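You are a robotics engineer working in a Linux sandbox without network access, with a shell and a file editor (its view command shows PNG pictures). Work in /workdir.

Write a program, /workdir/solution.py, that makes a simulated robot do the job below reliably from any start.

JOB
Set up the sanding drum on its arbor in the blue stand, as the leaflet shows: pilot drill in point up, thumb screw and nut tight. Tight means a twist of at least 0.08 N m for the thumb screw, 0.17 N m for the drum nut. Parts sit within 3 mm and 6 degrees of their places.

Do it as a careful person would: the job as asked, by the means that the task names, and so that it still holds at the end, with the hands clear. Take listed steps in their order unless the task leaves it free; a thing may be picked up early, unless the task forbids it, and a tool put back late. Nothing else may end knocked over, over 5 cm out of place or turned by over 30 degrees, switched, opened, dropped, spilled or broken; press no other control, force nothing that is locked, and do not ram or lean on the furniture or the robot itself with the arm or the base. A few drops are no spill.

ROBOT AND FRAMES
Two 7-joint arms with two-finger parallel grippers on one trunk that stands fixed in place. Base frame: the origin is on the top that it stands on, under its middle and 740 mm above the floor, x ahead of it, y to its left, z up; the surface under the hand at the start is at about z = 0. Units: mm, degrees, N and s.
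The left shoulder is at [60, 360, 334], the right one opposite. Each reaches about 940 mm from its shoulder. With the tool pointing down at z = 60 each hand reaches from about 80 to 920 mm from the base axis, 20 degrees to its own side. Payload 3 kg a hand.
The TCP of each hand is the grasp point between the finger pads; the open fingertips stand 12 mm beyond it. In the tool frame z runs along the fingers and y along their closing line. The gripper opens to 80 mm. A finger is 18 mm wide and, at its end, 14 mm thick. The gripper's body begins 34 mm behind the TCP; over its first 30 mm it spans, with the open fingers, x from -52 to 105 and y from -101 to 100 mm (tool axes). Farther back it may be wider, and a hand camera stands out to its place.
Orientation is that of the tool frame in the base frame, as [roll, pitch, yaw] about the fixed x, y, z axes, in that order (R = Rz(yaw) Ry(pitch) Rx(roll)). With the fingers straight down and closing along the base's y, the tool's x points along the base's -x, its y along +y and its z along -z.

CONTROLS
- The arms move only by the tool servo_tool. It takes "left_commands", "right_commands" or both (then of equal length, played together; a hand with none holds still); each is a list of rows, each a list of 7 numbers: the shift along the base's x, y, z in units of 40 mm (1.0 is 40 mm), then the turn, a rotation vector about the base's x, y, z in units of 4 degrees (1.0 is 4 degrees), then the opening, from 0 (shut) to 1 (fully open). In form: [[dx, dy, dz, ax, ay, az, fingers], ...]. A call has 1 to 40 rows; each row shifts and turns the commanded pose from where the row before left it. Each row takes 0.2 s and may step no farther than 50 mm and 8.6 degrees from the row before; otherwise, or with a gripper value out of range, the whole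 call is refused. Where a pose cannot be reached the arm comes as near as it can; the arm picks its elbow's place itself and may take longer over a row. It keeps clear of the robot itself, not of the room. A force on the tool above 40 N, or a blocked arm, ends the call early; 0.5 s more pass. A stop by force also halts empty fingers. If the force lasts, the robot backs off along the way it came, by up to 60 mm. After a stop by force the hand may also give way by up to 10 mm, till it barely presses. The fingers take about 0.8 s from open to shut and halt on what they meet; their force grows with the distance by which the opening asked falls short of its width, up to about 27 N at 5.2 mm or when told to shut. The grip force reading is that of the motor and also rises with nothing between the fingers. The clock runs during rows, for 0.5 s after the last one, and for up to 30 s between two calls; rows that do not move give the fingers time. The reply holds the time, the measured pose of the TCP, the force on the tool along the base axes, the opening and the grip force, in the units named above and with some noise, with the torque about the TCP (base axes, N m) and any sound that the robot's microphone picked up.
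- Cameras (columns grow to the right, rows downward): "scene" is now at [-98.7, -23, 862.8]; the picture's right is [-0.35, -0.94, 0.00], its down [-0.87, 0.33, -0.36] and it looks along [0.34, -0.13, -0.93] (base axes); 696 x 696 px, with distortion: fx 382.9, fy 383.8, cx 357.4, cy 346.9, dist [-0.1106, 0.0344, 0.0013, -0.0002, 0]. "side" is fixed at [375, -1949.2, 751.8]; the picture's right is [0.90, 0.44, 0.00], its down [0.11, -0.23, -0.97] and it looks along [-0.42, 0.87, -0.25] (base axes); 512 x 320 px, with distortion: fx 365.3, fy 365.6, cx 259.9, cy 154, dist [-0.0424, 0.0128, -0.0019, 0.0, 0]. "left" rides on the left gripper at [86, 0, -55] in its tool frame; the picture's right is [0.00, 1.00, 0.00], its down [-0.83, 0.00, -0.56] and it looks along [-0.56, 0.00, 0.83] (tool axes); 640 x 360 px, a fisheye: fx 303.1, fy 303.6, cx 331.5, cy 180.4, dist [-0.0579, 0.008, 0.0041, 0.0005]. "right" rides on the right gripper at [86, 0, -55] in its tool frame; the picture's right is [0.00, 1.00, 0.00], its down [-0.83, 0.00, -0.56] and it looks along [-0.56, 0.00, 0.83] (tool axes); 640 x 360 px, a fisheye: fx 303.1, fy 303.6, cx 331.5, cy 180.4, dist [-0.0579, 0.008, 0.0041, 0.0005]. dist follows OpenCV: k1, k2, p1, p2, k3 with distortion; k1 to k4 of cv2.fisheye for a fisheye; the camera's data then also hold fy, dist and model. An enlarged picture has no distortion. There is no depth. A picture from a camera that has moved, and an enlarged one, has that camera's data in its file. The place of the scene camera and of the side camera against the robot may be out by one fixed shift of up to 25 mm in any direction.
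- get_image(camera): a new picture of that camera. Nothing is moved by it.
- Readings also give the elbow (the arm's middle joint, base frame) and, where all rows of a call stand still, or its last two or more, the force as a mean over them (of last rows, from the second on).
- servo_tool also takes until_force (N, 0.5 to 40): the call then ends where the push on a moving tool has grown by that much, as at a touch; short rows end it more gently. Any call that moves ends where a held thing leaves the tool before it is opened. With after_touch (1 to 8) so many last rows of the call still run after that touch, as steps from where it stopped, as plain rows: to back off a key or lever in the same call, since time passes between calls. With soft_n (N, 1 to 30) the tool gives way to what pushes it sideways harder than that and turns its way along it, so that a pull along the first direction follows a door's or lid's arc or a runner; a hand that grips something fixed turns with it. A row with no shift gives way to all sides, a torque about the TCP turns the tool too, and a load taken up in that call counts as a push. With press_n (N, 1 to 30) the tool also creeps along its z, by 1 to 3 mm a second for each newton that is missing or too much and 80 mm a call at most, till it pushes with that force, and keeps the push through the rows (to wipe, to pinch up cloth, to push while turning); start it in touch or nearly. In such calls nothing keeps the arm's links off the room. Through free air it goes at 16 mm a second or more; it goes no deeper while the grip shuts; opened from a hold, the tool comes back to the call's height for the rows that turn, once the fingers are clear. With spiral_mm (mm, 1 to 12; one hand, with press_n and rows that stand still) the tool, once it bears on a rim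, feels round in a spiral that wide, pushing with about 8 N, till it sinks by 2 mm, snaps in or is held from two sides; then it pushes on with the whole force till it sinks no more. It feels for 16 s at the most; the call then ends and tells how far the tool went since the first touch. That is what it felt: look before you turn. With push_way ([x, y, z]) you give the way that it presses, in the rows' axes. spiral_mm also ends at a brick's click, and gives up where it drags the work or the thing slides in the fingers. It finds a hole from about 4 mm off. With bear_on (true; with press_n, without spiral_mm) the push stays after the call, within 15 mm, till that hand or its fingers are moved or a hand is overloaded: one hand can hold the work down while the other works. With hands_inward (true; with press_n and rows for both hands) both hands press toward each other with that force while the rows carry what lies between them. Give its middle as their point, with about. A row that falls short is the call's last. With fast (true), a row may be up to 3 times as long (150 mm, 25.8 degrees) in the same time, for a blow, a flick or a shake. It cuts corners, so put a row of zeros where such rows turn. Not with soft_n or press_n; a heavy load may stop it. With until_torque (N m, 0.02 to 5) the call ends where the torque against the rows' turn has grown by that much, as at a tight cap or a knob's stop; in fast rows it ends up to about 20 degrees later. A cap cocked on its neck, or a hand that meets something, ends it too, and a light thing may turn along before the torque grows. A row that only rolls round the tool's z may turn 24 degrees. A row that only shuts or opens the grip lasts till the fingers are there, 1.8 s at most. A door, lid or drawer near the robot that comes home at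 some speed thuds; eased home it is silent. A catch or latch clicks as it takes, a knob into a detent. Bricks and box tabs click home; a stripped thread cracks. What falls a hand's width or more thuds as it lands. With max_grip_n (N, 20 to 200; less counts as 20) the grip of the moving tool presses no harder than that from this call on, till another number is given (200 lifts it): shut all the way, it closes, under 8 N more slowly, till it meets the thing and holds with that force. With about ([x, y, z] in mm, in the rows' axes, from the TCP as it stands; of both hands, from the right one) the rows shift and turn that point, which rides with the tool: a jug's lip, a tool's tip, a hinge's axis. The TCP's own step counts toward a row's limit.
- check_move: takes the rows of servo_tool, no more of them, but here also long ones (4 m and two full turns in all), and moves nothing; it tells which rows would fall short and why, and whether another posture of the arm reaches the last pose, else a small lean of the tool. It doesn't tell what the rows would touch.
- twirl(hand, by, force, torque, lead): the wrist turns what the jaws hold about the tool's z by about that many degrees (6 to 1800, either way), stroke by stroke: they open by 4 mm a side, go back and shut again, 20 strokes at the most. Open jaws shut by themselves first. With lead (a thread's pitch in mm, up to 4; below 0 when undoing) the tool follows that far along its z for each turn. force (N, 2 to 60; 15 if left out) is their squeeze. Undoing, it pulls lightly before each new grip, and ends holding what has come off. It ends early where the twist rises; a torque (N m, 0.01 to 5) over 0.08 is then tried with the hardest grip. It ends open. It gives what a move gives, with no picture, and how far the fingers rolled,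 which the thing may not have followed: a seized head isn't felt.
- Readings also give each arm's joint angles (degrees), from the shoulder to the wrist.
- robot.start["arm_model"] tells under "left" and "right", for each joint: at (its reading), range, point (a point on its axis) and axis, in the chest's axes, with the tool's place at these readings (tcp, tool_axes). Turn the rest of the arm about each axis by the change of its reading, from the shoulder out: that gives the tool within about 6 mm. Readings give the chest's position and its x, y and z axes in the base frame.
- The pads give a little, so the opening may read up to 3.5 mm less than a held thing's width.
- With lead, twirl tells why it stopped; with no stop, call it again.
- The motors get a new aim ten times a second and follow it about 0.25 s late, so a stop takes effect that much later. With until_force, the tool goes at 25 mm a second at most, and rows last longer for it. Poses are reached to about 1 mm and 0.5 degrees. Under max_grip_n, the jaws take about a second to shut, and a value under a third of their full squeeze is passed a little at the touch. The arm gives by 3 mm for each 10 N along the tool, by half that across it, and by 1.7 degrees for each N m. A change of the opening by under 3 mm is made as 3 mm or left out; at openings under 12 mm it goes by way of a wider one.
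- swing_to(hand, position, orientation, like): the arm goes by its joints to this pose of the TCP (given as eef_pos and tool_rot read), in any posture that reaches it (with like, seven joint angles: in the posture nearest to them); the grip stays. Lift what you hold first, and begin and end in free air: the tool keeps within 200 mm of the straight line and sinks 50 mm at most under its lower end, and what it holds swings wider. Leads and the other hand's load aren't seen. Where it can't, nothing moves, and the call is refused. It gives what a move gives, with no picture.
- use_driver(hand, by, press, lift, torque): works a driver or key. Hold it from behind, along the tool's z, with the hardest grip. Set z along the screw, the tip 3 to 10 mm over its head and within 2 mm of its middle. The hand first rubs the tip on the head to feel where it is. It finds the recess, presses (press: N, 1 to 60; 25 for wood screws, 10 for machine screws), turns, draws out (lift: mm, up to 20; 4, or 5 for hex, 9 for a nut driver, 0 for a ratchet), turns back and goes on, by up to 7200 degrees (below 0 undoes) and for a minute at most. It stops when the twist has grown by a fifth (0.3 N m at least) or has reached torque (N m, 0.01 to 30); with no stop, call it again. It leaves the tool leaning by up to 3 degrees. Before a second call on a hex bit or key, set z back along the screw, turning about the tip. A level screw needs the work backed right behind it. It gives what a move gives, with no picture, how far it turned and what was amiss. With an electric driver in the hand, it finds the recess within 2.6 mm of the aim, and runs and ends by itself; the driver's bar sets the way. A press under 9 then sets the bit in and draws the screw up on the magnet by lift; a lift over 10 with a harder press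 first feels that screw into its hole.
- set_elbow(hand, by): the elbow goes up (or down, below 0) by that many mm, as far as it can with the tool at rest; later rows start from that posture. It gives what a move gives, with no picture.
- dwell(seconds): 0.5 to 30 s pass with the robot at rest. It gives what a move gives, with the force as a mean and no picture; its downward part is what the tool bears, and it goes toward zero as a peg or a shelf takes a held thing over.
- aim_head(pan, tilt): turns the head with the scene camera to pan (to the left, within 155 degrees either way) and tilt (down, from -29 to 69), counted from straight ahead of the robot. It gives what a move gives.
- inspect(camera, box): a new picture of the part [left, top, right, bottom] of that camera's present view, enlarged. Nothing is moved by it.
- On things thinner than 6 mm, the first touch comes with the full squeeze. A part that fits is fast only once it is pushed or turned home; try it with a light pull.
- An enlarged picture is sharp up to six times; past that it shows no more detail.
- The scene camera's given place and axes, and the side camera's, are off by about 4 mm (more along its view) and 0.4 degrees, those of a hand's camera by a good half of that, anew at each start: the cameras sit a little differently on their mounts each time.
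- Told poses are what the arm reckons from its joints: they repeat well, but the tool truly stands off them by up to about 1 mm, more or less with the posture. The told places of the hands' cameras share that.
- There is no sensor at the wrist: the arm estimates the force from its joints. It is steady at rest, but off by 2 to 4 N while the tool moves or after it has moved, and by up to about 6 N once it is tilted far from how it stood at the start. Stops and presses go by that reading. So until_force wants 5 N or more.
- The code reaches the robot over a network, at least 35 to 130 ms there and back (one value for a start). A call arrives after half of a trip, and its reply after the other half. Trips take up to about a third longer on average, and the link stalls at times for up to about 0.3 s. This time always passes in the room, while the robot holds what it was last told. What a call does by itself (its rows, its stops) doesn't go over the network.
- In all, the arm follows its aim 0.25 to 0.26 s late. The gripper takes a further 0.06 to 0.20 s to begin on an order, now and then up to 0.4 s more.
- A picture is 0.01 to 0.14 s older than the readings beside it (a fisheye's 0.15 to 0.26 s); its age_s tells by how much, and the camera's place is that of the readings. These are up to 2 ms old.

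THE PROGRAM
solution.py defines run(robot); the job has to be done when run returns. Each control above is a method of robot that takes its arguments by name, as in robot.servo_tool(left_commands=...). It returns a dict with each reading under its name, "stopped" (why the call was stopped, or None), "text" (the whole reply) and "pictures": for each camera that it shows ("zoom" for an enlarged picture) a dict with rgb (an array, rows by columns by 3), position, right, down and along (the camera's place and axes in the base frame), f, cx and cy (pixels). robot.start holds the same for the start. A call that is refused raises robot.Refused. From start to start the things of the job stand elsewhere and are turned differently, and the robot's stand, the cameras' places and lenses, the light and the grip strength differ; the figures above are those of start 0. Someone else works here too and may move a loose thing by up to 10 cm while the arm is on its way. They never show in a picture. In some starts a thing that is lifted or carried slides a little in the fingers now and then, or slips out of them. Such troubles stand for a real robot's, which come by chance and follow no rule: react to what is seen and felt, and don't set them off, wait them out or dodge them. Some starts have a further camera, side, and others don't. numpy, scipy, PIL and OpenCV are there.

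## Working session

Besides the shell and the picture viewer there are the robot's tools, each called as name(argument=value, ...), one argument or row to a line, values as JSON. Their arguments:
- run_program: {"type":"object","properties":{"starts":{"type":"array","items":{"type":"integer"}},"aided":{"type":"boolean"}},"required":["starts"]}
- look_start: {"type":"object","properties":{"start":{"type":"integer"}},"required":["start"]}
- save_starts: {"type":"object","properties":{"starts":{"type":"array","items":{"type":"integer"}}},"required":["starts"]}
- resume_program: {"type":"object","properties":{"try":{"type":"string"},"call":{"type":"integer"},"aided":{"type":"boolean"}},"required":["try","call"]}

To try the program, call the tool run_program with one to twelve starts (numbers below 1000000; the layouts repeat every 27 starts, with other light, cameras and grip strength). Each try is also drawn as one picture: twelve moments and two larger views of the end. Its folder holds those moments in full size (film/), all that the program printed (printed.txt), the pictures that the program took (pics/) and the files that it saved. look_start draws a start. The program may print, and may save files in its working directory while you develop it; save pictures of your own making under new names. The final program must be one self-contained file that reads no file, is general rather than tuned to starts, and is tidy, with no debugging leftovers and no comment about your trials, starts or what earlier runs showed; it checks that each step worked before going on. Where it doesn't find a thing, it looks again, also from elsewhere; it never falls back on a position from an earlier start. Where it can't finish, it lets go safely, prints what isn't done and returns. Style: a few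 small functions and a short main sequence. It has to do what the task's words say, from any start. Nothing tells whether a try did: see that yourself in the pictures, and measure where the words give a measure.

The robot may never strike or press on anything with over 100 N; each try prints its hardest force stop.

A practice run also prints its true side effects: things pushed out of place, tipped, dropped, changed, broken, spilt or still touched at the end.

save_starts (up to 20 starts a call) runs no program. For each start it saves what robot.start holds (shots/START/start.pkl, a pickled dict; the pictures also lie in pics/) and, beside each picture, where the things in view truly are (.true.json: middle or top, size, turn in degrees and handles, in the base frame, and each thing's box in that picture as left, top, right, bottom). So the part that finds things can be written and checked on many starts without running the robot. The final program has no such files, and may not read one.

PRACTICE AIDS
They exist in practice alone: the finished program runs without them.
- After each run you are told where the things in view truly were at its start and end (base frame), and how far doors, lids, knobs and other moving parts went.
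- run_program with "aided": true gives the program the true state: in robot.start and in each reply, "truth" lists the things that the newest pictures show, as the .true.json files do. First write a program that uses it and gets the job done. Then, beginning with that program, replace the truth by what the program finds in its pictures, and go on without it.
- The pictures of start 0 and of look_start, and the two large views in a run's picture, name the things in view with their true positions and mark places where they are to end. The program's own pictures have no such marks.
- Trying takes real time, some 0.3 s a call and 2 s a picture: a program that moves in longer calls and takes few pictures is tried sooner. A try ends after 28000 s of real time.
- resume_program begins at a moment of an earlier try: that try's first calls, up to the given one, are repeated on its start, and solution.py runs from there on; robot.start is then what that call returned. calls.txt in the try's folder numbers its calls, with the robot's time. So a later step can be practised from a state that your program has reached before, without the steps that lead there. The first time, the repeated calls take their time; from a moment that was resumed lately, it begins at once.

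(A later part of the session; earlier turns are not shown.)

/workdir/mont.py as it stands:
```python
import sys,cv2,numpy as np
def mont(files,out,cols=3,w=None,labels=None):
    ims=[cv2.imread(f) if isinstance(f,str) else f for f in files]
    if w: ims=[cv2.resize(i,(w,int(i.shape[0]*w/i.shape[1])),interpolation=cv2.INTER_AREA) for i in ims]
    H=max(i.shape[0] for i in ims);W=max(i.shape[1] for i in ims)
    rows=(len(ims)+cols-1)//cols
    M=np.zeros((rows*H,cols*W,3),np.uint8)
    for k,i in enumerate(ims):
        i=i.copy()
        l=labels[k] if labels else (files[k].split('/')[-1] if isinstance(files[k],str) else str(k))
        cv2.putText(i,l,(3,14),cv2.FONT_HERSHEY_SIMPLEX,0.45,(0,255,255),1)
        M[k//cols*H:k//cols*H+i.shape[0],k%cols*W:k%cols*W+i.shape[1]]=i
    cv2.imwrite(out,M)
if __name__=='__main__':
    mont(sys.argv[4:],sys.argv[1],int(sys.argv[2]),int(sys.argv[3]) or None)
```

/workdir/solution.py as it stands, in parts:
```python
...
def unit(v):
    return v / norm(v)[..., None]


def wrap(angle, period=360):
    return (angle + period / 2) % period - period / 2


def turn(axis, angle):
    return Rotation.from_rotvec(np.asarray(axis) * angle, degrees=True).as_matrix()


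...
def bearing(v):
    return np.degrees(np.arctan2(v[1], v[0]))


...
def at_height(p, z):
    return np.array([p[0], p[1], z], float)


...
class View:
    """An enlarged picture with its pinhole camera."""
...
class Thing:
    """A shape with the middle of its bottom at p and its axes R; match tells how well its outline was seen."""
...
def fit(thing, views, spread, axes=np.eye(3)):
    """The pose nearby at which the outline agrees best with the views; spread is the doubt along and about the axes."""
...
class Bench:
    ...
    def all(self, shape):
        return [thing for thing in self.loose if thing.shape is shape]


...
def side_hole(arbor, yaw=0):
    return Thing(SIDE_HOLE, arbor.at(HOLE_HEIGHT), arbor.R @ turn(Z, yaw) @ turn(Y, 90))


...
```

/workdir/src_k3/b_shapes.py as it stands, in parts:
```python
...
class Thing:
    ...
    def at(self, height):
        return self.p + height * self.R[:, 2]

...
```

```bash
cd /workdir && sed -n 1,140p src/a_*.py | grep -n "class View" -A45; grep -n "class View" -A50 src/*.py | head -90; grep -n "^def fit" -A40 src/*.py; grep -n "^STAND\|^BOLTS" -A6 src/*.py; cat chk.py; ls shots | head -50
```

```text
73:class View:
74-    """An enlarged picture with its pinhole camera."""
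75-
76-    def __init__(self, picture, tool, mount):
77-        self.tool, self.f, self.middle = tool, picture["f"], np.array([picture["cx"], picture["cy"]])
78-        self.told_origin = np.array(picture["position"], float)
79-        self.told_axes = Rotation.from_matrix(np.array([picture[k] for k in ("right", "down", "along")]).T).as_matrix()
80-        self.rgb, self.fields = np.asarray(picture["rgb"], np.uint8), {}
81-        self.correct(mount)
82-        log('view', self)
83-
84-    def correct(self, mount):
85-        """mount: the shift and the turn of the camera on its mount, in the tool's axes."""
86-        self.origin = self.told_origin + self.tool @ mount[:3]
87-        self.axes = turn(self.tool @ mount[3:], 1) @ self.told_axes
88-
89-    def edges(self, blur, power):
90-        if power not in self.fields:
91-            self.fields[power] = edge_field(self.rgb, power)
92-        return cv2.GaussianBlur(self.fields[power], (0, 0), max(blur, 0.3))
93-
94-    def pixels(self, points):
95-        p = (points - self.origin) @ self.axes
96-        return self.middle + self.f * p[..., :2] / np.maximum(p[..., 2:], 1)
97-
98-    def shows(self, points, margin=2):
99-        uv = self.pixels(points)
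100-        return ((uv > margin) & (uv < np.array(self.rgb.shape[1::-1]) - 1 - margin)).all(-1)
101-
102-
103-class Hand:
104-    """The right hand: p, R and width are its latest readings, held is what it holds, in the tool's frame."""
105-
106-    def __init__(self, robot):
107-        self.robot, self.opening, self.mount = robot, FULL_OPENING, np.zeros(6)
108-        self.held = self.seen = None
109-        self.note(robot.dwell(seconds=0.5))
110-        self.lens = robot.get_image(camera="right")["pictures"]["right"]
111-        self.eye = (np.array(self.lens["position"]) - self.p) @ self.R
112-        self.eye_axes = self.R.T @ np.array([self.lens[k] for k in ("right", "down", "along")]).T
113-
114-    def note(self, reply):
115-        self.p, self.R = pose_in(reply, "right")
116-        self.width, self.torque, self.joints = reply["right_grip_width"], np.array(reply["right_ft_torque"]), reply["right_joint angles"]
117-        log('reply', reply)
118-        return reply["stopped"]
src/a_base.py:73:class View:
src/a_base.py-74-    """An enlarged picture with its pinhole camera."""
src/a_base.py-75-
src/a_base.py-76-    def __init__(self, picture, tool, mount):
src/a_base.py-77-        self.tool, self.f, self.middle = tool, picture["f"], np.array([picture["cx"], picture["cy"]])
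src/a_base.py-78-        self.told_origin = np.array(picture["position"], float)
src/a_base.py-79-        self.told_axes = Rotation.from_matrix(np.array([picture[k] for k in ("right", "down", "along")]).T).as_matrix()
src/a_base.py-80-        self.rgb, self.fields = np.asarray(picture["rgb"], np.uint8), {}
src/a_base.py-81-        self.correct(mount)
src/a_base.py-82-        log('view', self)
src/a_base.py-83-
src/a_base.py-84-    def correct(self, mount):
src/a_base.py-85-        """mount: the shift and the turn of the camera on its mount, in the tool's axes."""
src/a_base.py-86-        self.origin = self.told_origin + self.tool @ mount[:3]
src/a_base.py-87-        self.axes = turn(self.tool @ mount[3:], 1) @ self.told_axes
src/a_base.py-88-
src/a_base.py-89-    def edges(self, blur, power):
src/a_base.py-90-        if power not in self.fields:
src/a_base.py-91-            self.fields[power] = edge_field(self.rgb, power)
src/a_base.py-92-        return cv2.GaussianBlur(self.fields[power], (0, 0), max(blur, 0.3))
src/a_base.py-93-
src/a_base.py-94-    def pixels(self, points):
src/a_base.py-95-        p = (points - self.origin) @ self.axes
src/a_base.py-96-        return self.middle + self.f * p[..., :2] / np.maximum(p[..., 2:], 1)
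src/a_base.py-97-
src/a_base.py-98-    def shows(self, points, margin=2):
src/a_base.py-99-        uv = self.pixels(points)
src/a_base.py-100-        return ((uv > margin) & (uv < np.array(self.rgb.shape[1::-1]) - 1 - margin)).all(-1)
src/a_base.py-101-
src/a_base.py-102-
src/a_base.py-103-class Hand:
src/a_base.py-104-    """The right hand: p, R and width are its latest readings, held is what it holds, in the tool's frame."""
src/a_base.py-105-
src/a_base.py-106-    def __init__(self, robot):
src/a_base.py-107-        self.robot, self.opening, self.mount = robot, FULL_OPENING, np.zeros(6)
src/a_base.py-108-        self.held = self.seen = None
src/a_base.py-109-        self.note(robot.dwell(seconds=0.5))
src/a_base.py-110-        self.lens = robot.get_image(camera="right")["pictures"]["right"]
src/a_base.py-111-        self.eye = (np.array(self.lens["position"]) - self.p) @ self.R
src/a_base.py-112-        self.eye_axes = self.R.T @ np.array([self.lens[k] for k in ("right", "down", "along")]).T
src/a_base.py-113-
src/a_base.py-114-    def note(self, reply):
src/a_base.py-115-        self.p, self.R = pose_in(reply, "right")
src/a_base.py-116-        self.width, self.torque, self.joints = reply["right_grip_width"], np.array(reply["right_ft_torque"]), reply["right_joint angles"]
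src/a_base.py-117-        log('reply', reply)
src/a_base.py-118-        return reply["stopped"]
src/a_base.py-119-
src/a_base.py-120-    def play(self, steps, rest=2, start=None, **options):
src/a_base.py-121-        """Runs through poses and openings, and stands for so many rows; tells why it was stopped, if it was."""
src/a_base.py-122-        rows, pose = [], start or (self.p, self.R)
src/a_base.py-123-        for step in (*steps, *[None] * rest):
src/b_shapes.py:158:def fit(thing, views, spread, axes=np.eye(3)):
src/b_shapes.py-159-    """The pose nearby at which the outline agrees best with the views; spread is the doubt along and about the axes."""
src/b_shapes.py-160-    random, height = np.random.default_rng(0), thing.shape.height
src/b_shapes.py-161-    scale = np.kron(np.eye(2), axes) * spread
src/b_shapes.py-162-    mean, cov, seen = np.zeros(6), np.eye(6), thing
src/b_shapes.py-163-    for stage, blur in enumerate((1.2, 0.5, 0.2)):
src/b_shapes.py-164-        rates, origin = [agreement(seen, view, blur, 0.75 if stage else 1)[0] for view in views], mean
src/b_shapes.py-165-        for count in (200 if stage else 600, 200, 200, 200):
src/b_shapes.py-166-            tries = np.clip(random.multivariate_normal(mean, cov, count), -4, 4)
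src/b_shapes.py-167-            rating = sum((rate((tries - origin) @ scale.T) for rate in rates), np.zeros(count))
src/b_shapes.py-168-            best = tries[np.argsort(0.007 * rating.max() * norm(tries * np.sign(spread)) ** 2 - rating)[:20]]
src/b_shapes.py-169-            mean, cov = best.mean(0), 1.3 * np.cov(best.T) + 0.08 * cov
src/b_shapes.py-170-        shift, angles = np.split(scale @ mean, 2)
src/b_shapes.py-171-        R = turn(angles, 1) @ thing.R
src/b_shapes.py-172-        seen = Thing(thing.shape, thing.at(height) + shift - height * R[:, 2], R)
src/b_shapes.py-173-        cov = 3 * cov + 0.002 * np.eye(6)
src/b_shapes.py-174-    seen.match = match(seen, views)
src/b_shapes.py-175-    return seen
src/b_shapes.py-176-
src/b_shapes.py-177-
src/b_shapes.py-178-def best_shift(thing, views, shifts, blur):
src/b_shapes.py-179-    """The thing at whichever of the shifts its outline fits best."""
src/b_shapes.py-180-    rated = [agreement(thing, view, blur, 1) for view in views]
src/b_shapes.py-181-    rating = sum((rate(np.pad(shifts, [(0, 0), (0, 3)])) for rate, _ in rated), np.zeros(len(shifts)))
src/b_shapes.py-182-    rating /= max(sum(count for _, count in rated), 20)
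src/b_shapes.py-183-    return Thing(thing.shape, thing.p + shifts[rating.argmax()], thing.R, rating.max())
src/b_shapes.py-184-
src/b_shapes.py-185-
src/b_shapes.py-186-def refit_fallen(thing, views):
src/b_shapes.py-187-    """Fits a thing that has fallen over; a long one may be higher at either end, and a short one lie any way."""
src/b_shapes.py-188-    shape, place, yaw = thing.shape, at_height(thing.middle, BLOCK_TOP * (thing.lowest > 22)), bearing(thing.R[:, 2])
src/b_shapes.py-189-    if shape.size > 30:
src/b_shapes.py-190-        reach, poses = 6, product([yaw], range(72, 109, 6))
src/b_shapes.py-191-    elif shape is SCREW:
src/b_shapes.py-192-        reach, poses = 18, [(0, 180), *product(range(0, 360, 15), (65, 90, 110))]
src/b_shapes.py-193-    else:
src/b_shapes.py-194-        reach, poses = 18, product(range(0, 180, 15), [90])
src/b_shapes.py-195-    shifts = np.mgrid[-reach:reach + 1:1.5, -reach:reach + 1:1.5, 0:9:2].reshape(3, -1).T
src/b_shapes.py-196-    tries = [best_shift(one, views, shifts, 0.8) for one in (thing, *[lying(shape, place, *pose) for pose in poses])]
src/b_shapes.py-197-    tilt = min(150 / shape.height, 5)
src/b_shapes.py-198-    tries = [fit(one, views, [1, 1, 2, tilt, tilt, 0], one.R) for one in sorted(tries, key=lambda one: -one.match)[:4]]
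src/b_shapes.py:47:STAND = Shape("stand", [(16.8, 14), (16.8, 84.6), (16.4, 85)], [(5.7, 50), (5.7, 83.8), (6.9, 85)], flats=(5.7, 6.9))
src/b_shapes.py:48:BOLTS = grid((-37, 37), (-27, 27), 13)
src/b_shapes.py:49:STAND_FOOT = np.concatenate([grid(np.linspace(-50, 50, 17), np.linspace(-40, 40, 13), 6.5), STAND.rim(21, 10)[::2, :3],
src/b_shapes.py-50-                             *(bolt + STAND.rim(7, 0)[::2, :3] for bolt in BOLTS)])
src/b_shapes.py-51-ARBOR = Shape("sanding arbor", [(13, 30), (13, 55), (16.5, 55), (16.5, 58.3), (8, 58.5), (8, 108.4), (6.5, 110)],
src/b_shapes.py-52-              [(3.3, 34), (3.3, 108.4), (4.8, 110)], stem=5.9)
src/b_shapes.py-53-SPINDLE = Shape("spindle", [(8, 100), (8, 108.4), (6.5, 110)], [(3.3, 100), (3.3, 108.4), (4.8, 110)])
src/b_shapes.py-54-SIDE_HOLE = Shape("side hole", [(5.2, 13), (5.2, 13.6)], [(3.2, 13.4)])
src/b_shapes.py-55-DRILL = Shape("pilot drill", [(2.9, 0), (2.9, 106.5)])
import sys,glob,os
from mont import mont
F=[];L=[]
for d in sys.argv[2:]:
    P=sorted(glob.glob(f'runs/{d}/pics/*_zoom.png'),key=lambda f:int(os.path.basename(f).split('_')[0]))
    for k in eval(sys.argv[1]): F.append(P[k]); L.append(d[4:]+' '+os.path.basename(P[k])[:-9])
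mont(F,'v/a.png',7,220,labels=L)
0
1
10
11
12
13
14
15
16
2
3
4
5
6
7
8
9
```

```bash
cd /workdir && for r in runs/060_start12[2-8]; do echo $r; grep -n "" $r/calls.txt | sed -n 12,27p | cut -c1-110; break; done; tail -15 runs/060_start127/calls.txt | cut -c1-400; grep -n "^def take_hold" -A30 src/*.py; grep -n "^def let_go" -A22 src/*.py; grep -n "    def settle" -A22 src/*.py
```

```text
runs/060_start122
12:12 17.2 s servo_tool
13:13 17.4 s inspect
14:14 17.5 s inspect
15:15 19.4 s servo_tool
16:16 19.5 s inspect
17:17 19.6 s inspect
18:18 21.5 s servo_tool
19:19 21.6 s inspect
20:20 21.8 s inspect
21:21 23.9 s servo_tool
22:22 24.0 s inspect
23:23 24.1 s inspect
24:24 29.6 s servo_tool
25:25 29.7 s inspect
26:26 31.4 s servo_tool
27:27 31.5 s inspect
592 1167.3 s servo_tool
593 1167.3 s inspect
594 1168.7 s servo_tool
595 1169.8 s servo_tool
596 1172.2 s servo_tool
597 1173.8 s servo_tool
598 1173.8 s inspect
599 1175.2 s servo_tool
600 1176.4 s servo_tool
601 1177.5 s servo_tool
602 1178.7 s servo_tool
603 1180.5 s servo_tool
604 1182.2 s servo_tool
605 1182.3 s inspect
606 1186.8 s servo_tool
src/e_handling.py:148:def take_hold(bench, thing, held):
src/e_handling.py-149-    """Goes over the thing, looks once more, and shuts the fingers on it."""
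src/e_handling.py-150-    hand, shape = bench.hand, thing.shape
src/e_handling.py-151-    bench.tried.append(tool_for(held, thing)[1])
src/e_handling.py-152-    hand.opening = opening_over(thing, held)
src/e_handling.py-153-    bench.go(*hover(held, thing, 42))
src/e_handling.py-154-    bench.follow(line((hand.p, hand.R), hover(held, thing, 20), 15))
src/e_handling.py-155-    view = hand.look(thing.at(0.7 * shape.height), 12 + shape.size)
src/e_handling.py-156-    seen = fit(thing, [view], [1, 1, 0, 0, 0, 0], np.eye(3) if thing.fallen else thing.R)
src/e_handling.py-157-    log('last look', seen, seen.match / (thing.match + 1e-3), seen.p - thing.p)
src/e_handling.py-158-    if seen.match < 0.45 * thing.match and thing in bench.loose:
src/e_handling.py-159-        raise Failed(f"the {shape.name} has moved")
src/e_handling.py-160-    if norm(seen.p - thing.p) < 2:
src/e_handling.py-161-        seen.p = (seen.p + thing.p) / 2
src/e_handling.py-162-    hand.settle(*hover(held, seen, 6))
src/e_handling.py-163-    to_touch = 2 * (seen.middle[2] < 3.1)
src/e_handling.py-164-    for _ in range(2):
src/e_handling.py-165-        short = hand.feel_to(*tool_for(held, seen, -to_touch)) - to_touch
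src/e_handling.py-166-        log('short', short)
src/e_handling.py-167-        if short < 2:
src/e_handling.py-168-            break
src/e_handling.py-169-    else:
src/e_handling.py-170-        raise Failed(f"something is in the fingers' way at the {shape.name}")
src/e_handling.py-171-    if to_touch or short > 0.7:
src/e_handling.py-172-        hand.move(hand.p + 0.7 * seen.up)
src/e_handling.py-173-    hand.grip(0, 20 if shape in (RING, SLEEVE) else 200)
src/e_handling.py-174-    hand.held, hand.seen = seen.within(hand.p, hand.R), None
src/e_handling.py-175-    if is_square(hand):
src/e_handling.py-176-        hand.held = squared(hand.held, Z @ hand.R * (50 < seen.tilt < 150 and seen.fallen))
src/e_handling.py-177-    log('gripped', hand.width, hand.held.p)
src/e_handling.py-178-    check_hold(hand)
src/e_handling.py:259:def let_go(bench):
src/e_handling.py-260-    """Opens the fingers and draws them back."""
src/e_handling.py-261-    hand = bench.hand
src/e_handling.py-262-    held, thing = hand.held, hand.held.moved(hand.p, hand.R)
src/e_handling.py-263-    hand.grip(max(opening_for(held.shape), hand.width + 8))
src/e_handling.py-264-    hand.held = None
src/e_handling.py-265-    bench.follow(line((hand.p, hand.R), hover(held, thing, 45), 15))
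src/e_handling.py-266-
src/e_handling.py-267-
src/e_handling.py-268-def free_spots(bench):
src/e_handling.py-269-    """The clearest places on the bench within easy reach, out of the way of the hand that turns the thumb screw; the best first."""
src/e_handling.py-270-    cells = BENCH[::12, ::12].reshape(-1, 2)
src/e_handling.py-271-    x, y = (cells - bench.stand.p[:2]).T
src/e_handling.py-272-    aside = ((abs(x) > 140) | (y > 0) | (y < -240)) & (np.hypot(x, y) > 190) & (np.hypot(x, y) < 400)
src/e_handling.py-273-    cells = cells[aside & (abs(norm(cells - SHOULDER[:2]) - 440) < 120) & (cells[:, 0] > 150)]
src/e_handling.py-274-    points = np.concatenate([bench.low, bench.obstacles()])
src/e_handling.py-275-    near, tall = (cKDTree(some[:, :2]).query(cells)[0] for some in (points, points[points[:, 2] > 50]))
src/e_handling.py-276-    room, spots = np.minimum(near, 0.4 * tall), []
src/e_handling.py-277-    enough = 0.6 * room.max()
src/e_handling.py-278-    while room.max() >= enough:
src/e_handling.py-279-        spots.append(at_height(cells[room.argmax()], 0))
src/e_handling.py-280-        room[norm(cells - spots[-1][:2]) < 70] = -1
src/e_handling.py-281-    return spots
src/a_base.py:140:    def settle(self, p, R):
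src/a_base.py-141-        """Makes up for the joints' friction with a few small corrections."""
src/a_base.py-142-        for _ in range(4):
src/a_base.py-143-            if not self.is_at(p, R, 0.3):
src/a_base.py-144-                self.move(p, R, step=15)
src/a_base.py-145-        if not self.is_at(p, R, 1.5):
src/a_base.py-146-            raise Failed("the arm does not reach its aim")
src/a_base.py-147-
src/a_base.py-148-    def feel_to(self, p, R=None, force=8):
src/a_base.py-149-        """Goes slowly straight to p, or till it touches something; tells how far short it ended."""
src/a_base.py-150-        way = unit(p - self.p + 1e-6)
src/a_base.py-151-        near = p - way * min(8, norm(p - self.p))
src/a_base.py-152-        R = self.R if R is None else R
src/a_base.py-153-        self.play(line((self.p, self.R), (near, R), 4) + line((near, R), (p, R), 2), until_force=force)
src/a_base.py-154-        return (p - self.p) @ way
src/a_base.py-155-
src/a_base.py-156-    def grip(self, opening, force=200):
src/a_base.py-157-        self.play([opening], max_grip_n=force)
src/a_base.py-158-
src/a_base.py-159-    def enlarge(self, middle, corners):
src/a_base.py-160-        """An enlarged picture of a box, whose corners are given in focal lengths from its middle pixel."""
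src/a_base.py-161-        size = np.tile(self.lens["rgb"].shape[1::-1], 2)
src/a_base.py-162-        box = np.clip(np.tile(middle, 2) + self.lens["f"] * np.array(corners), 0, size)
```

```bash
cd /workdir && cat > yawchk.py <<'EOF'
import sys,glob,os,json
import numpy as np
from PIL import Image
from multiprocessing import Pool
import solution as S
def load(f):
    d=json.load(open(f[:-4]+'.json')); d['rgb']=np.array(Image.open(f).convert('RGB'))
    return S.View(d,np.eye(3),np.zeros(6))
def one(d):
    P=sorted(glob.glob(f'runs/{d}/pics/*_zoom.png'),key=lambda f:int(os.path.basename(f).split('_')[0]))
    V=[load(f) for f in P[:40]]
    # six stand views: first run of six single close-ups
    ns=[int(os.path.basename(f).split('_')[0]) for f in P[:40]]
    k=[i for i in range(1,30) if all(ns[j]-ns[j-1]>1 and ns[j+1]-ns[j]>1 for j in range(i,i+6))][0]
    V=V[k:k+6]
    A=np.zeros((3,3));b=np.zeros(3)
    for v in V:
        a=v.axes[:,2];M=np.eye(3)-np.outer(a,a);A+=M;b+=M@v.origin
    top=np.linalg.solve(A,b)
    st=max((S.fit(S.Thing(S.STAND,S.at_height(top,0),S.turn(S.Z,y)),V[:1],[3,3,3,0,0,8]) for y in (-110,-90,-70)),key=lambda t:t.match)
    sts=[S.fit(S.Thing(S.STAND,S.at_height(top,0),st.R),[v],[3,3,3,0,0,2]) for v in V]
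    ys=[S.wrap(S.bearing(o.R[:,0])+90,60)-90 for o in sts]
    return d,ns[k:k+6],top.round(1),round(S.bearing(st.R[:,0]),1),np.round(ys,1),round(np.median(ys),1),[round(o.match,2) for o in sts]
if __name__=='__main__':
    with Pool(8) as p:
        for r in p.map(one,sys.argv[1:]): print(*r)
EOF
nproc; time OMP_NUM_THREADS=1 python3 yawchk.py 060_start12{2,3,4,5,6,7,8} 059_start11{3,5,6,7}; python3 - <<'EOF'
import json,glob
for s in range(17):
    f=glob.glob(f'/workdir/shots/{s}/pics/*scene*.true.json')+glob.glob(f'/workdir/shots/{s}/*scene*.true.json')
    t=json.load(open(f[0]))
    t=t if isinstance(t,list) else t.get('things',t)
    print(s,[x for x in t if 'stand' in str(x.get('name'))][:1])
EOF
```

```text
2
060_start122 [29, 31, 34, 36, 41, 46] [314.1 -76.2 121.3] -103.5 [-103.5 -105.9 -108.4 -104.9  -99.2 -104. ] -104.4 [np.float64(0.08), np.float64(0.15), np.float64(0.16), np.float64(0.11), np.float64(0.11), np.float64(0.12)]
060_start123 [29, 31, 34, 36, 41, 46] [ 363.8 -128.5  121.3] -95.7 [-97.  -94.9 -99.8 -99.  -93.8 -93.8] -96.0 [np.float64(0.06), np.float64(0.59), np.float64(0.13), np.float64(0.1), np.float64(0.63), np.float64(0.69)]
060_start124 [30, 32, 35, 37, 42, 47] [363.8 -77.3 121.4] -59.6 [-119.5 -117.8 -117.2  -62.7 -118.9  -60.4] -117.5 [np.float64(0.08), np.float64(0.56), np.float64(0.14), np.float64(0.13), np.float64(0.61), np.float64(0.62)]
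060_start125 [29, 31, 34, 36, 41, 46] [ 364.3 -126.4  121.6] -109.9 [-109.6 -110.4 -109.1 -114.2 -109.8 -109.5] -109.7 [np.float64(0.08), np.float64(0.58), np.float64(0.15), np.float64(0.13), np.float64(0.62), np.float64(0.21)]
060_start126 [29, 31, 34, 36, 41, 46] [ 366.1 -128.8  120.8] -85.8 [-88.  -89.  -85.3 -86.8 -87.7 -86.5] -87.2 [np.float64(0.63), np.float64(0.65), np.float64(0.14), np.float64(0.12), np.float64(0.69), np.float64(0.7)]
060_start127 [29, 31, 34, 36, 41, 46] [ 364.1 -128.8  121.4] -90.7 [-91.  -90.9 -92.7 -92.9 -90.4 -88.5] -91.0 [np.float64(0.59), np.float64(0.62), np.float64(0.13), np.float64(0.11), np.float64(0.67), np.float64(0.68)]
060_start128 [29, 31, 34, 36, 41, 46] [310.8 -73.2 121.3] -95.2 [-95.1 -91.7 -99.  -96.4 -92.7 -92.7] -93.9 [np.float64(0.07), np.float64(0.13), np.float64(0.15), np.float64(0.11), np.float64(0.67), np.float64(0.12)]
059_start113 [29, 31, 34, 36, 41, 46] [ 369.4 -128.9  121.6] -91.3 [-91.8 -91.1 -93.7 -90.6 -89.7 -93.3] -91.5 [np.float64(0.56), np.float64(0.6), np.float64(0.12), np.float64(0.15), np.float64(0.08), np.float64(0.15)]
059_start115 [29, 31, 34, 36, 41, 46] [ 266.6 -174.8  121.4] -113.3 [-113.8 -112.7 -111.7 -115.2 -115.6 -111.5] -113.2 [np.float64(0.07), np.float64(0.45), np.float64(0.12), np.float64(0.1), np.float64(0.1), np.float64(0.1)]
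059_start116 [29, 31, 34, 36, 41, 46] [367.4 -76.1 121.5] -88.5 [-88.5 -88.3 -87.9 -88.1 -91.7 -86.3] -88.2 [np.float64(0.65), np.float64(0.68), np.float64(0.14), np.float64(0.18), np.float64(0.08), np.float64(0.1)]
059_start117 [29, 31, 34, 36, 41, 46] [315.5 -72.5 121.3] -76.4 [-76.3 -77.7 -76.9 -74.5 -74.2 -74.3] -75.4 [np.float64(0.08), np.float64(0.1), np.float64(0.15), np.float64(0.17), np.float64(0.06), np.float64(0.09)]
0 []
1 []
2 []
3 []
4 []
5 []
6 []
7 []
8 []
9 []
10 []
11 []
12 []
13 []
14 []
15 []
16 []
real	0m14.612s
user	0m26.373s
sys	0m1.143s
```

```bash
cd /workdir && sed -i 's|a=v.axes\[:,2\];|h,w=v.rgb.shape[:2];a=S.unit(v.axes@np.r_[(np.array([w/2,h/2])-v.middle)/v.f,1]);|; s|\[round(o.match,2) for o in sts\]|np.round([o.match for o in sts],2)|' yawchk.py && time OMP_NUM_THREADS=1 python3 yawchk.py 060_start12{2,3,4,5,6,7,8} 059_start11{3,5,6,7}; f=$(ls shots/0/*/*scene*.true.json shots/0/*scene*.true.json 2>/dev/null| head -1); head -c 1500 $f; python3 chk.py "[12,13,14,15,16,17,-1]" 060_start127 060_start122 060_start123
```

```text
060_start122 [29, 31, 34, 36, 41, 46] [304.5 -86.7  83.4] -91.1 [-91.2 -90.9 -90.6 -91.8 -91.7 -91.2] -91.2 [0.67 0.69 0.57 0.5  0.72 0.74]
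060_start123 [29, 31, 34, 36, 41, 46] [ 353.  -137.5   82.5] -91.0 [-91.1 -91.1 -90.7 -91.  -90.6 -90.5] -90.9 [0.56 0.61 0.48 0.43 0.64 0.7 ]
060_start124 [30, 32, 35, 37, 42, 47] [353.5 -86.7  82.9] -88.5 [-88.3 -88.6 -89.  -89.2 -88.6 -87.8] -88.6 [0.67 0.67 0.59 0.53 0.73 0.74]
060_start125 [29, 31, 34, 36, 41, 46] [ 353.2 -134.6   83.4] -88.8 [-88.5 -89.5 -89.8 -89.5 -88.8 -89.5] -89.5 [0.64 0.68 0.58 0.56 0.72 0.74]
060_start126 [29, 31, 34, 36, 41, 46] [ 354.8 -137.4   82.9] -91.7 [-91.1 -91.3 -91.4 -92.3 -91.5 -92.4] -91.4 [0.64 0.66 0.56 0.5  0.69 0.71]
060_start127 [29, 31, 34, 36, 41, 46] [ 353.  -137.2   83.4] -91.2 [-91.3 -91.2 -90.2 -91.7 -91.  -92.1] -91.3 [0.59 0.63 0.49 0.45 0.67 0.68]
060_start128 [29, 31, 34, 36, 41, 46] [301.8 -84.   82.3] -91.1 [-91.1 -91.3 -91.1 -88.6 -91.4 -89.1] -91.1 [0.65 0.66 0.56 0.48 0.69 0.73]
059_start113 [29, 31, 34, 36, 41, 46] [ 358.3 -137.7   82.7] -90.4 [-91.1 -90.1 -90.7 -92.5 -90.9 -89.9] -90.8 [0.56 0.61 0.48 0.45 0.59 0.64]
059_start115 [29, 31, 34, 36, 41, 46] [ 256.3 -184.4   82.1] -88.8 [-88.7 -88.8 -89.8 -91.9 -89.6 -88.5] -89.2 [0.54 0.53 0.34 0.38 0.55 0.59]
059_start116 [29, 31, 34, 36, 41, 46] [357.2 -85.7  83.1] -91.8 [-90.8 -90.6 -91.  -88.5 -91.3 -90.6] -90.7 [0.65 0.68 0.57 0.53 0.71 0.73]
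059_start117 [29, 31, 34, 36, 41, 46] [306.3 -82.6  83.8] -91.1 [-91.2 -91.3 -90.  -88.5 -91.1 -91.3] -91.1 [0.56 0.58 0.48 0.41 0.6  0.65]
{"time_s": 0.0, "things": [{"name": "sanding arbor", "centre": [303.0, -89.0, 55.0], "size": [33.0, 33.0, 110.0], "yaw": -177.0, "tilt": 0, "foot_top_z": [0.0, 110.0], "box": [316, 302, 330, 327]}, {"name": "pilot drill", "centre": [305.0, 60.0, 59.0], "size": [6.0, 6.0, 110.0], "yaw": 90.0, "tilt": 0, "foot_top_z": [4.0, 114.0], "box": [256, 324, 266, 339]}, {"name": "wide washer", "centre": [394.0, 79.0, 2.0], "size": [47.0, 47.0, 3.0], "yaw": 88.0, "tilt": 0, "foot_top_z": [0.0, 3.0], "box": [242, 307, 260, 324]}, {"name": "rubber ring", "centre": [296.0, -218.0, 6.0], "size": [38.0, 38.0, 12.0], "yaw": 103.0, "tilt": 0, "foot_top_z": [0.0, 12.0], "box": [366, 303, 382, 318]}, {"name": "rubber ring", "centre": [267.0, -367.0, 6.0], "size": [38.0, 38.0, 12.0], "yaw": -67.0, "tilt": 0, "foot_top_z": [0.0, 12.0], "box": [425, 295, 440, 309]}, {"name": "rubber ring", "centre": [440.0, -320.0, 6.0], "size": [38.0, 38.0, 12.0], "yaw": -71.0, "tilt": 0, "foot_top_z": [0.0, 12.0], "box": [382, 248, 397, 261]}, {"name": "sanding sleeve", "centre": [197.0, -221.0, 18.0], "size": [43.0, 43.0, 36.0], "yaw": -137.0, "tilt": 0, "foot_top_z": [0.0, 36.0], "box": [381, 332, 401, 353]}, {"name": "brass washer", "centre": [159.0, 123.0, 2.0], "size": [34.0, 34.0, 3.0], "yaw": -140.0, "tilt": 0, "foot_top_z": [0.0, 3.0], "box": [251, 400, 265, 414]}, {"name": "thumb screw", "centre": [305.0, 10.0, 34.0], "size": [18.0, 18.0, 24.0], "yaw": 90.0, "tilt": 0, "foot_top_z": [22.0, 46.0], "box": [
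real	0m14.247s
user	0m26.676s
sys	0m0.701s
```

View /workdir/v/a.png

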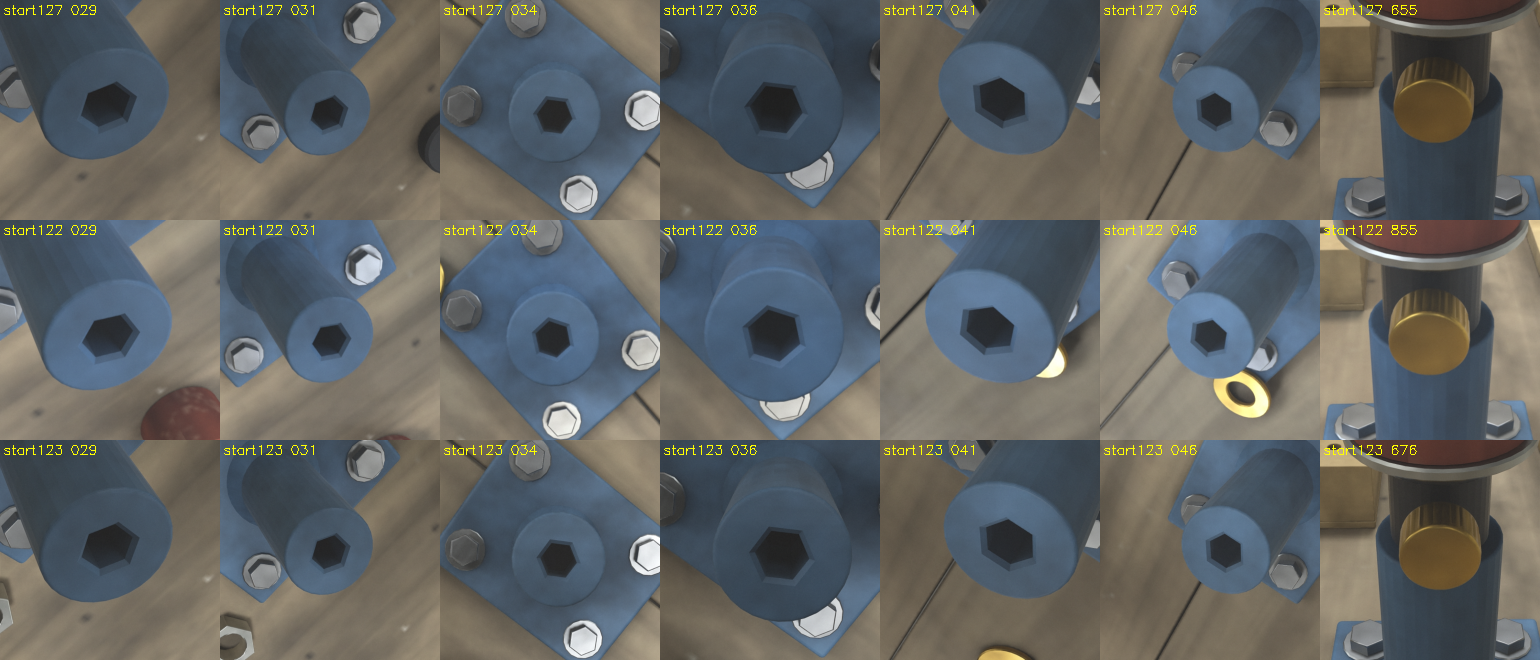

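```bash
cd /workdir && cat > knobchk.py <<'EOF'
import sys,glob,os,json
import numpy as np
from multiprocessing import Pool
import solution as S
from yawchk import load
def one(d):
    P=sorted(glob.glob(f'runs/{d}/pics/*_zoom.png'),key=lambda f:int(os.path.basename(f).split('_')[0]))
    v=load(P[-1])
    h,w=v.rgb.shape[:2];a=S.unit(v.axes@np.r_[(np.array([w/2,h/2])-v.middle)/v.f,1])
    k=v.origin+a*(97-v.origin[2])/a[2]
    R=S.turn(S.Z,-90)
    base=S.at_height(k,0)-22*R[:,0]
    stand=S.Thing(S.STAND,base,R)
    sp=S.Thing(S.SPINDLE,S.at_height(base,55),R)
    goal=S.Thing(S.SCREW,S.side_hole(sp).at(3),S.side_hole(sp).R)
    knob=S.fit(goal,[v],[0,1,0.3,0,0,0],goal.R)
    post=S.fit(stand,[v],[0,1,0,0,0,0],stand.R)
    wash=S.fit(S.Thing(S.WIDE_WASHER,sp.at(58.5)),[v],[0.5,1,0.5,0,0,0],stand.R)
    y=R[:,1]
    return d,k.round(1),(v.origin-k).round(0),'knob %.2f (%.2f) post %.2f (%.2f) washer %.2f diff %.2f'%((knob.p-goal.p)@y,knob.match,(post.p-base)@y,post.match,(wash.p-base)@y,(knob.p-goal.p-post.p+base)@y)
if __name__=='__main__':
    with Pool(2) as p:
        for r in p.map(one,sys.argv[1:]): print(*r)
EOF
time OMP_NUM_THREADS=1 python3 knobchk.py 060_start12{2,3,4,5,6,7,8} 059_start11{3,5,6,7} 059_start120 058_start{75,85,92,109,110,111,114}; grep -n "^SCREW" -A3 src/b_shapes.py; grep -n "^def squared" -A14 src/*.py; grep -n "^def check_hold" -A40 src/e_handling.py; grep -n "^def hover" -A10 src/*.py;  grep -n "^def tool_for" -A8 src/*.py
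```

```text
060_start122 [ 302.5 -108.4   97. ] [  -3. -115.   86.] knob -0.31 (0.56) post 0.80 (0.33) washer 0.63 diff -1.11
060_start123 [ 353.6 -155.4   97. ] [  -0. -116.   86.] knob 2.04 (0.44) post 2.41 (0.21) washer 2.70 diff -0.36
060_start124 [ 355.1 -107.6   97. ] [   5. -117.   86.] knob 1.53 (0.11) post 1.18 (0.17) washer 0.63 diff 0.34
060_start125 [ 355.2 -158.9   97. ] [  -0. -115.   86.] knob 0.08 (0.43) post 0.29 (0.24) washer 0.05 diff -0.20
060_start126 [ 355.8 -158.2   97. ] [  -3. -116.   85.] knob -0.02 (0.46) post 0.57 (0.23) washer 1.05 diff -0.59
060_start127 [ 352.7 -157.8   97. ] [  -2. -116.   85.] knob 0.74 (0.19) post 2.92 (0.15) washer 1.90 diff -2.18
060_start128 [ 303.2 -106.9   97. ] [  -1. -117.   86.] knob 0.97 (0.21) post 1.72 (0.18) washer 1.66 diff -0.75
059_start113 [ 354.3 -156.9   97. ] [  -1. -115.   86.] knob -2.09 (0.56) post -1.55 (0.27) washer -1.26 diff -0.54
059_start115 [ 256.4 -206.9   97. ] [   3. -117.   87.] knob -1.94 (0.12) post -2.23 (0.05) washer -2.78 diff 0.29
059_start116 [ 354.7 -107.2   97. ] [   0. -116.   86.] knob -1.07 (0.32) post -1.49 (0.22) washer 0.02 diff 0.42
059_start117 [ 303.8 -106.5   97. ] [  -2. -116.   85.] knob -2.05 (0.67) post -2.01 (0.30) washer -1.35 diff -0.04
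059_start120 [ 305.7 -105.2   97. ] [   3. -119.   87.] knob 2.50 (0.19) post 2.11 (0.09) washer 1.52 diff 0.39
058_start75 [ 304.7 -105.4   97. ] [   1. -117.   88.] knob 1.82 (0.24) post 0.49 (0.06) washer 0.25 diff 1.34
058_start85 [ 303.1 -108.2   97. ] [  -0. -115.   84.] knob 0.79 (0.54) post 1.67 (0.29) washer 1.08 diff -0.88
058_start92 [ 305.6 -404.9   97. ] [   2. -117.   86.] knob 0.06 (0.12) post 0.24 (0.07) washer -0.81 diff -0.18
058_start109 [ 304.3 -108.5   97. ] [  -1. -117.   85.] knob 1.51 (0.49) post 2.27 (0.29) washer 2.24 diff -0.77
058_start110 [ 355.5 -158.1   97. ] [   3. -116.   85.] knob 0.36 (0.60) post 0.13 (0.33) washer 0.31 diff 0.23
058_start111 [ 355.5 -356.1   97. ] [  -1. -117.   86.] knob 0.90 (0.66) post 1.11 (0.34) washer 1.45 diff -0.22
058_start114 [ 354.2 -356.8   97. ] [  -4. -116.   86.] knob -1.16 (0.41) post -1.49 (0.20) washer -0.27 diff 0.33
57:SCREW = Shape("thumb screw", [(8.85, 14.1), (8.85, 23.3), (8.3, 24)], stem=3)
58-WIDE_WASHER = Shape("wide washer", [(23.4, 0.6), (23.4, 2.4), (22.8, 3)], [(8.3, 0.6), (8.3, 2.4), (8.9, 3)])
59-RING = Shape("rubber ring", [(18.8, 1.5), (18.8, 10.5), (17.3, 12)], [(8.25, 1.5), (8.25, 10.5), (9.75, 12)])
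60-SLEEVE = Shape("sanding sleeve", [(21.5, 0), (21.5, 36)], [(19.3, 0), (19.3, 36)])
src/e_handling.py:181:def squared(held, vertical):
src/e_handling.py-182-    """The held thing as flat pads leave it: midway between them, turned about that axis to lie along them, the nut by its flats."""
src/e_handling.py-183-    held = held.moved(np.zeros(3), turn(vertical, -wrap(bearing([np.cross(Y, vertical) @ held.R[:, 2], held.R[1, 2]]), 180)))
src/e_handling.py-184-    held.p[1] = 0
src/e_handling.py-185-    return held.spun(wrap(bearing(Y @ held.R), 60) * (held.shape is NUT))
src/e_handling.py-186-
src/e_handling.py-187-
src/e_handling.py-188-def pick(bench, thing, held):
src/e_handling.py-189-    hand = bench.hand
src/e_handling.py-190-    take_hold(bench, thing, held)
src/e_handling.py-191-    bench.loose.remove(thing)
src/e_handling.py-192-    origin = hand.held.moved(hand.p, hand.R)
src/e_handling.py-193-    if thing.shape in IN_BLOCK and not thing.fallen:
src/e_handling.py-194-        bench.homes[thing.shape] = origin.p
src/e_handling.py-195-    bench.follow(line((hand.p, hand.R), hover(held, origin, 30), 12))
211:def check_hold(hand):
212-    """Looks how the thing sits between the fingers, and takes in any clear change since the last look; it may have slid down."""
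213-    check_grip(hand)
214-    shape, middle = hand.held.shape, 0.5 * hand.held.shape.height
215-    squeezed = np.diag([1, min((hand.width + 1.2) / HOLDS[shape][0], 1), 1])
216-    before = hand.seen or hand.held.moved(np.zeros(3), squeezed)
217-    view = hand.look(hand.held.moved(hand.p, hand.R).at(middle), 12 + shape.size)
218-    tilt, axes = 0.5 if shape.height > 50 else 2, hand.R if shape is SCREW else down(bearing(hand.R[:, 1]) - 90)
219-    near, far = (fit(before.moved(hand.p, hand.R), [view], [doubt if shape is SCREW else 0.6, 0.3, 1.5 * doubt, 0.3, tilt * doubt, 0], axes)
220-                 for doubt in (0.6, 2.5))
221-    seen = (far if far.match > max(near.match + 0.06, 0.3) else near).within(hand.p, hand.R)
222-    shift, angle = seen.at(middle) - before.at(middle), angle_between(seen.R[:, 2], before.R[:, 2])
223-    change = max(norm(np.cross(shift, unit(before.at(middle) - hand.eye))) / 0.8, angle / (0.7 + tilt))
224-    if seen.match < 0.15:
225-        return
226-    if change > (1 if hand.seen else 2) and shape is not DRILL:
227-        hand.held = Thing(shape, hand.held.p + seen.p - before.p, seen.R @ np.linalg.inv(before.R) @ hand.held.R, seen.match)
228-    if change > 1 or not hand.seen:
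229-        hand.seen = seen
230-    log('in hand', hand.held.moved(hand.p, hand.R), 'change', change, shift, angle, near.match, far.match, 'w', hand.width, hand)
231-
232-
233-def gap_to(hand, goal):
234-    """How far the held thing still is from its goal, along the goal's axis."""
235-    return (hand.held.moved(hand.p, hand.R).p - goal.p) @ goal.R[:, 2]
236-
237-
238-def slide_in(hand, goal, height=0, slack=2, twists=()):
239-    """Brings the held thing down to that height over its goal; where it catches, tries the twists and then a spiral."""
240-    axis = goal.R[:, 2]
241-    press = dict(rest=4, press_n=7, push_way=(-axis).tolist())
242-    hand.feel_to(*tool_for(hand.held, goal, height))
243-    log('slid', gap_to(hand, goal) - height)
244-    for angle in (*twists, None):
245-        caught = gap_to(hand, goal)
246-        if caught < height + slack:
247-            break
248-        if angle:
249-            hand.move(*tool_for(hand.held, goal.spun(angle), caught), **press)
250-        else:
251-            hand.play([], spiral_mm=3, **press)
src/e_handling.py:57:def hover(held, thing, gap):
src/e_handling.py-58-    """The pose from which the fingers go down to the thing; close to the arm's base they come along their own line."""
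src/e_handling.py-59-    p, R = tool_for(held, thing)
src/e_handling.py-60-    slant = np.interp(norm((p - SHOULDER)[:2]), (200, 260), (1, 0)) * (thing.shape not in IN_BLOCK and thing.p[2] < 20)
src/e_handling.py-61-    depth = 2 * thing.shape.radius if thing.fallen else thing.shape.height - HOLDS[thing.shape][1]
src/e_handling.py-62-    return p + (depth + gap) * unit((1 - slant) * thing.up - slant * R[:, 2]), R
src/e_handling.py-63-
src/e_handling.py-64-
src/e_handling.py-65-def pick_risk(bench, thing, held, points):
src/e_handling.py-66-    p, R = tool_for(held, thing)
src/e_handling.py-67-    opening, above = opening_over(thing, held), hover(held, thing, 42)
src/e_handling.py:42:def tool_for(held, thing, height=0):
src/e_handling.py-43-    """The tool's pose that has the held shape so high over the thing's place."""
src/e_handling.py-44-    R = thing.R @ held.R.T
src/e_handling.py-45-    return thing.p + height * thing.up - R @ held.p, R
src/e_handling.py-46-
src/e_handling.py-47-
src/e_handling.py-48-def opening_over(thing, held):
src/e_handling.py-49-    """The opening for going down on a thing, which may lie askew between the fingers if it has fallen."""
src/e_handling.py-50-    if not thing.fallen:
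real	0m4.308s
user	0m7.327s
sys	0m0.265s
```

```bash
cd /workdir && sed -n 1,47p src/b_shapes.py; sed -n 61,157p src/b_shapes.py; grep -n "^DRILL_END\|^DRUM\|^FINGERTIPS" -A1 src/*.py
```

```text
# ---------------------------------------------------------------- shapes, and fitting them to pictures

class Shape:
    """A turned part: the corners (radius, height) of its outside and of its bore; radii named in flats are hexagons.

    stem is the radius of a lower end that shows only when the part has fallen over."""

    def __init__(self, name, outside, bore=(), flats=(), stem=0):
        self.name, self.outside, self.bore, self.flats = name, np.array(outside, float), np.reshape(bore, (-1, 2)), flats
        self.whole = Shape(name, [(stem, 0), (stem, outside[0][1]), *outside], bore) if stem else self
        self.radius, self.height = self.outside.max(0)
        self.size = max(self.radius, np.ptp(self.outside[:, 1]) / 2)

    def rim(self, radius, z):
        count = 6 * max(3, int(radius / 2))
        angle = (np.arange(count) + 0.5) * 2 * np.pi / count + np.pi / 6
        normal = np.round(angle * 3 / np.pi) * np.pi / 3 if radius in self.flats else angle
        reach = radius / np.cos(angle - normal)
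        return np.c_[reach * np.cos(angle), reach * np.sin(angle), 0 * angle + z, -np.sin(normal), np.cos(normal), 0 * angle]

    def contains(self, points):
        r, z = norm(points[..., :2]), points[..., 2]
        across = r * np.cos(wrap(np.arctan2(points[..., 1], points[..., 0]), np.pi / 3))
        inside = (z > self.outside[0, 1]) & (z < self.height)
        for corners, sign in ((self.outside, 1), (self.bore, -1)):
            if len(corners):
                wall = np.interp(z, corners[:, 1], corners[:, 0], left=-1)
                inside &= sign * (wall - (across if corners[-1, 0] in self.flats else r)) > 0.03
        return inside

    def outline(self, eye):
        """Points and directions of the edges that an eye sees, all in the shape's own frame."""
        edges = [self.rim(*corner) for corner in (*self.outside, *self.bore)]
        for (radius, bottom), (next_radius, top) in zip(self.outside, self.outside[1:]):
            if radius == next_radius and norm(eye[:2]) > 2 * radius:
                angles = np.arctan2(eye[1], eye[0]) + np.array([-1, 1]) * np.arccos(radius / norm(eye[:2]))
                if radius in self.flats:
                    angles, radius = np.radians(range(30, 360, 60)), radius / np.cos(np.pi / 6)
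                heights = np.arange(bottom + 1, top, 2 * norm(eye) / norm(eye[:2]))
                edges += [[[radius * np.cos(angle), radius * np.sin(angle), z, 0, 0, 1]] for angle, z in product(angles, heights)]
        edges = np.concatenate(edges)
        rays = edges[:, None, :3] + unit(eye - edges[:, None, :3]) * np.geomspace(0.4, 90, 26)[:, None]
        seen = ~self.contains(rays).any(1)
        return edges[seen, :3], edges[seen, 3:]


STAND = Shape("stand", [(16.8, 14), (16.8, 84.6), (16.4, 85)], [(5.7, 50), (5.7, 83.8), (6.9, 85)], flats=(5.7, 6.9))
BRASS_WASHER = Shape("brass washer", [(17, 0.6), (17, 2.4), (16.4, 3)], [(8.3, 0.6), (8.3, 2.4), (8.9, 3)])
DRUM = Shape("drum, with room to spare", [(30, 30), (30, 104), (15, 104), (15, 116), (10, 116), (10, 150)])
FINGERTIPS = Shape("fingertips", [(12, 0), (12, 1)])
NUT = Shape("drum nut", [(11.9, 0), (11.9, 11)], [(8.15, 0), (8.15, 11)], flats=(11.9,))
IN_BLOCK, BLOCK_TOP, DRILL_IN_BLOCK = (DRILL, SCREW), 34, 4


@dataclass(eq=False)
class Thing:
    """A shape with the middle of its bottom at p and its axes R; match tells how well its outline was seen."""
    shape: Shape
    p: np.ndarray
    R: np.ndarray = field(default_factory=lambda: np.eye(3))
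    match: float = 0.0

    def at(self, height):
        return self.p + height * self.R[:, 2]

    def spun(self, angle):
        return Thing(self.shape, self.p, self.R @ turn(Z, angle), self.match)

    def moved(self, p, R=np.eye(3)):
        """The same thing as seen from outside the frame (p, R) that it is given in."""
        return Thing(self.shape, p + R @ self.p, R @ self.R, self.match)

    def within(self, p, R):
        """The same thing as seen in the frame (p, R)."""
        return self.moved(-p @ R, R.T)

    def skin(self):
        """Points all over its side."""
        radii, heights = self.body.outside.T
        levels = np.linspace(heights[0], heights[-1], int(np.ptp(heights) / 6) + 2)
        rims = [self.shape.rim(np.interp(z, heights, radii), z)[:, :3] for z in (*levels, heights[radii.argmax()] + 0.01)]
        return self.p + np.concatenate(rims + [STAND_FOOT] * (self.shape is STAND)) @ self.R.T

    @property
    def tilt(self):
        return angle_between(self.R[:, 2], Z)

    @property
    def middle(self):
        return self.at(self.shape.height - np.ptp(self.shape.outside[:, 1]) / 2)

    @property
    def fallen(self):
        return self.tilt > 50 and self.p[2] < 70

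    @property
    def up(self):
        """The way in which it is lifted from its place."""
        return Z if self.fallen else self.R[:, 2]

    @property
    def body(self):
        return self.shape.whole if self.fallen else self.shape

    @property
    def lowest(self):
        return self.p[2] + (self.shape.whole.outside @ [-norm(self.R[:2, 2]), self.R[2, 2]]).min()


def lying(shape, place, yaw, tilt, match=0.0):
    """The shape at rest with that tilt, its middle over the place and its top toward yaw."""
    thing = Thing(shape, np.zeros(3), turn(Z, yaw) @ turn(Y, tilt), match)
    return thing.moved(place - at_height(thing.middle, thing.lowest))


def edge_field(rgb, power):
    """Each pixel's edge direction as a doubled angle; power 1 makes all clear edges count alike."""
    lab = cv2.GaussianBlur(cv2.cvtColor(rgb.astype(np.float32) / 255, cv2.COLOR_RGB2Lab), (0, 0), 1.1) * np.float32([1, 1.5, 1.5])
    gx, gy = cv2.Sobel(lab, -1, 1, 0) / 8, cv2.Sobel(lab, -1, 0, 1) / 8
    energy = (gx * gx + gy * gy).sum(-1)
    floor = np.float32(max(6 * np.median(energy), 0.15))
    return np.dstack([(gx * gx - gy * gy).sum(-1), 2 * (gx * gy).sum(-1)]) / ((energy + floor) ** np.float32(power))[..., None]


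def agreement(thing, view, blur, power):
    """A function that rates shifts and turns of a thing by how well its outline then lies on the view's edges."""
    top = thing.at(thing.shape.height)
    edges = view.edges(blur * view.f / max((top - view.origin) @ view.axes[:, 2], 30), power)
    points, along = thing.body.outline((view.origin - thing.p) @ thing.R)
    points, along = (points - thing.shape.height * Z) @ thing.R.T, along @ thing.R.T
    seen = view.shows(top + points)
    pairs = np.concatenate([points[seen], points[seen] + 0.1 * along[seen]])

    def rate(changes):
        if not seen.any():
            return np.zeros(len(changes))
        turns = Rotation.from_rotvec(changes[:, 3:], degrees=True).as_matrix()
        uv, ahead = np.split(view.pixels(top + changes[:, None, :3] + pairs @ turns.transpose(0, 2, 1)), 2, 1)
        du, dv = np.moveaxis(ahead - uv, -1, 0)
        cos, sin = np.moveaxis(cv2.remap(edges, uv.astype(np.float32), None, cv2.INTER_LINEAR), -1, 0)
        return ((cos * (dv * dv - du * du) - 2 * sin * du * dv) / (du * du + dv * dv + 1e-12)).sum(1)
    return rate, seen.sum()


src/b_shapes.py:56:DRILL_END = Shape("pilot drill", [(2.9, 77), (2.9, 106.5)])
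src/b_shapes.py-57-SCREW = Shape("thumb screw", [(8.85, 14.1), (8.85, 23.3), (8.3, 24)], stem=3)
--
src/b_shapes.py:62:DRUM = Shape("drum, with room to spare", [(30, 30), (30, 104), (15, 104), (15, 116), (10, 116), (10, 150)])
src/b_shapes.py:63:FINGERTIPS = Shape("fingertips", [(12, 0), (12, 1)])
src/b_shapes.py-64-NUT = Shape("drum nut", [(11.9, 0), (11.9, 11)], [(8.15, 0), (8.15, 11)], flats=(11.9,))
```

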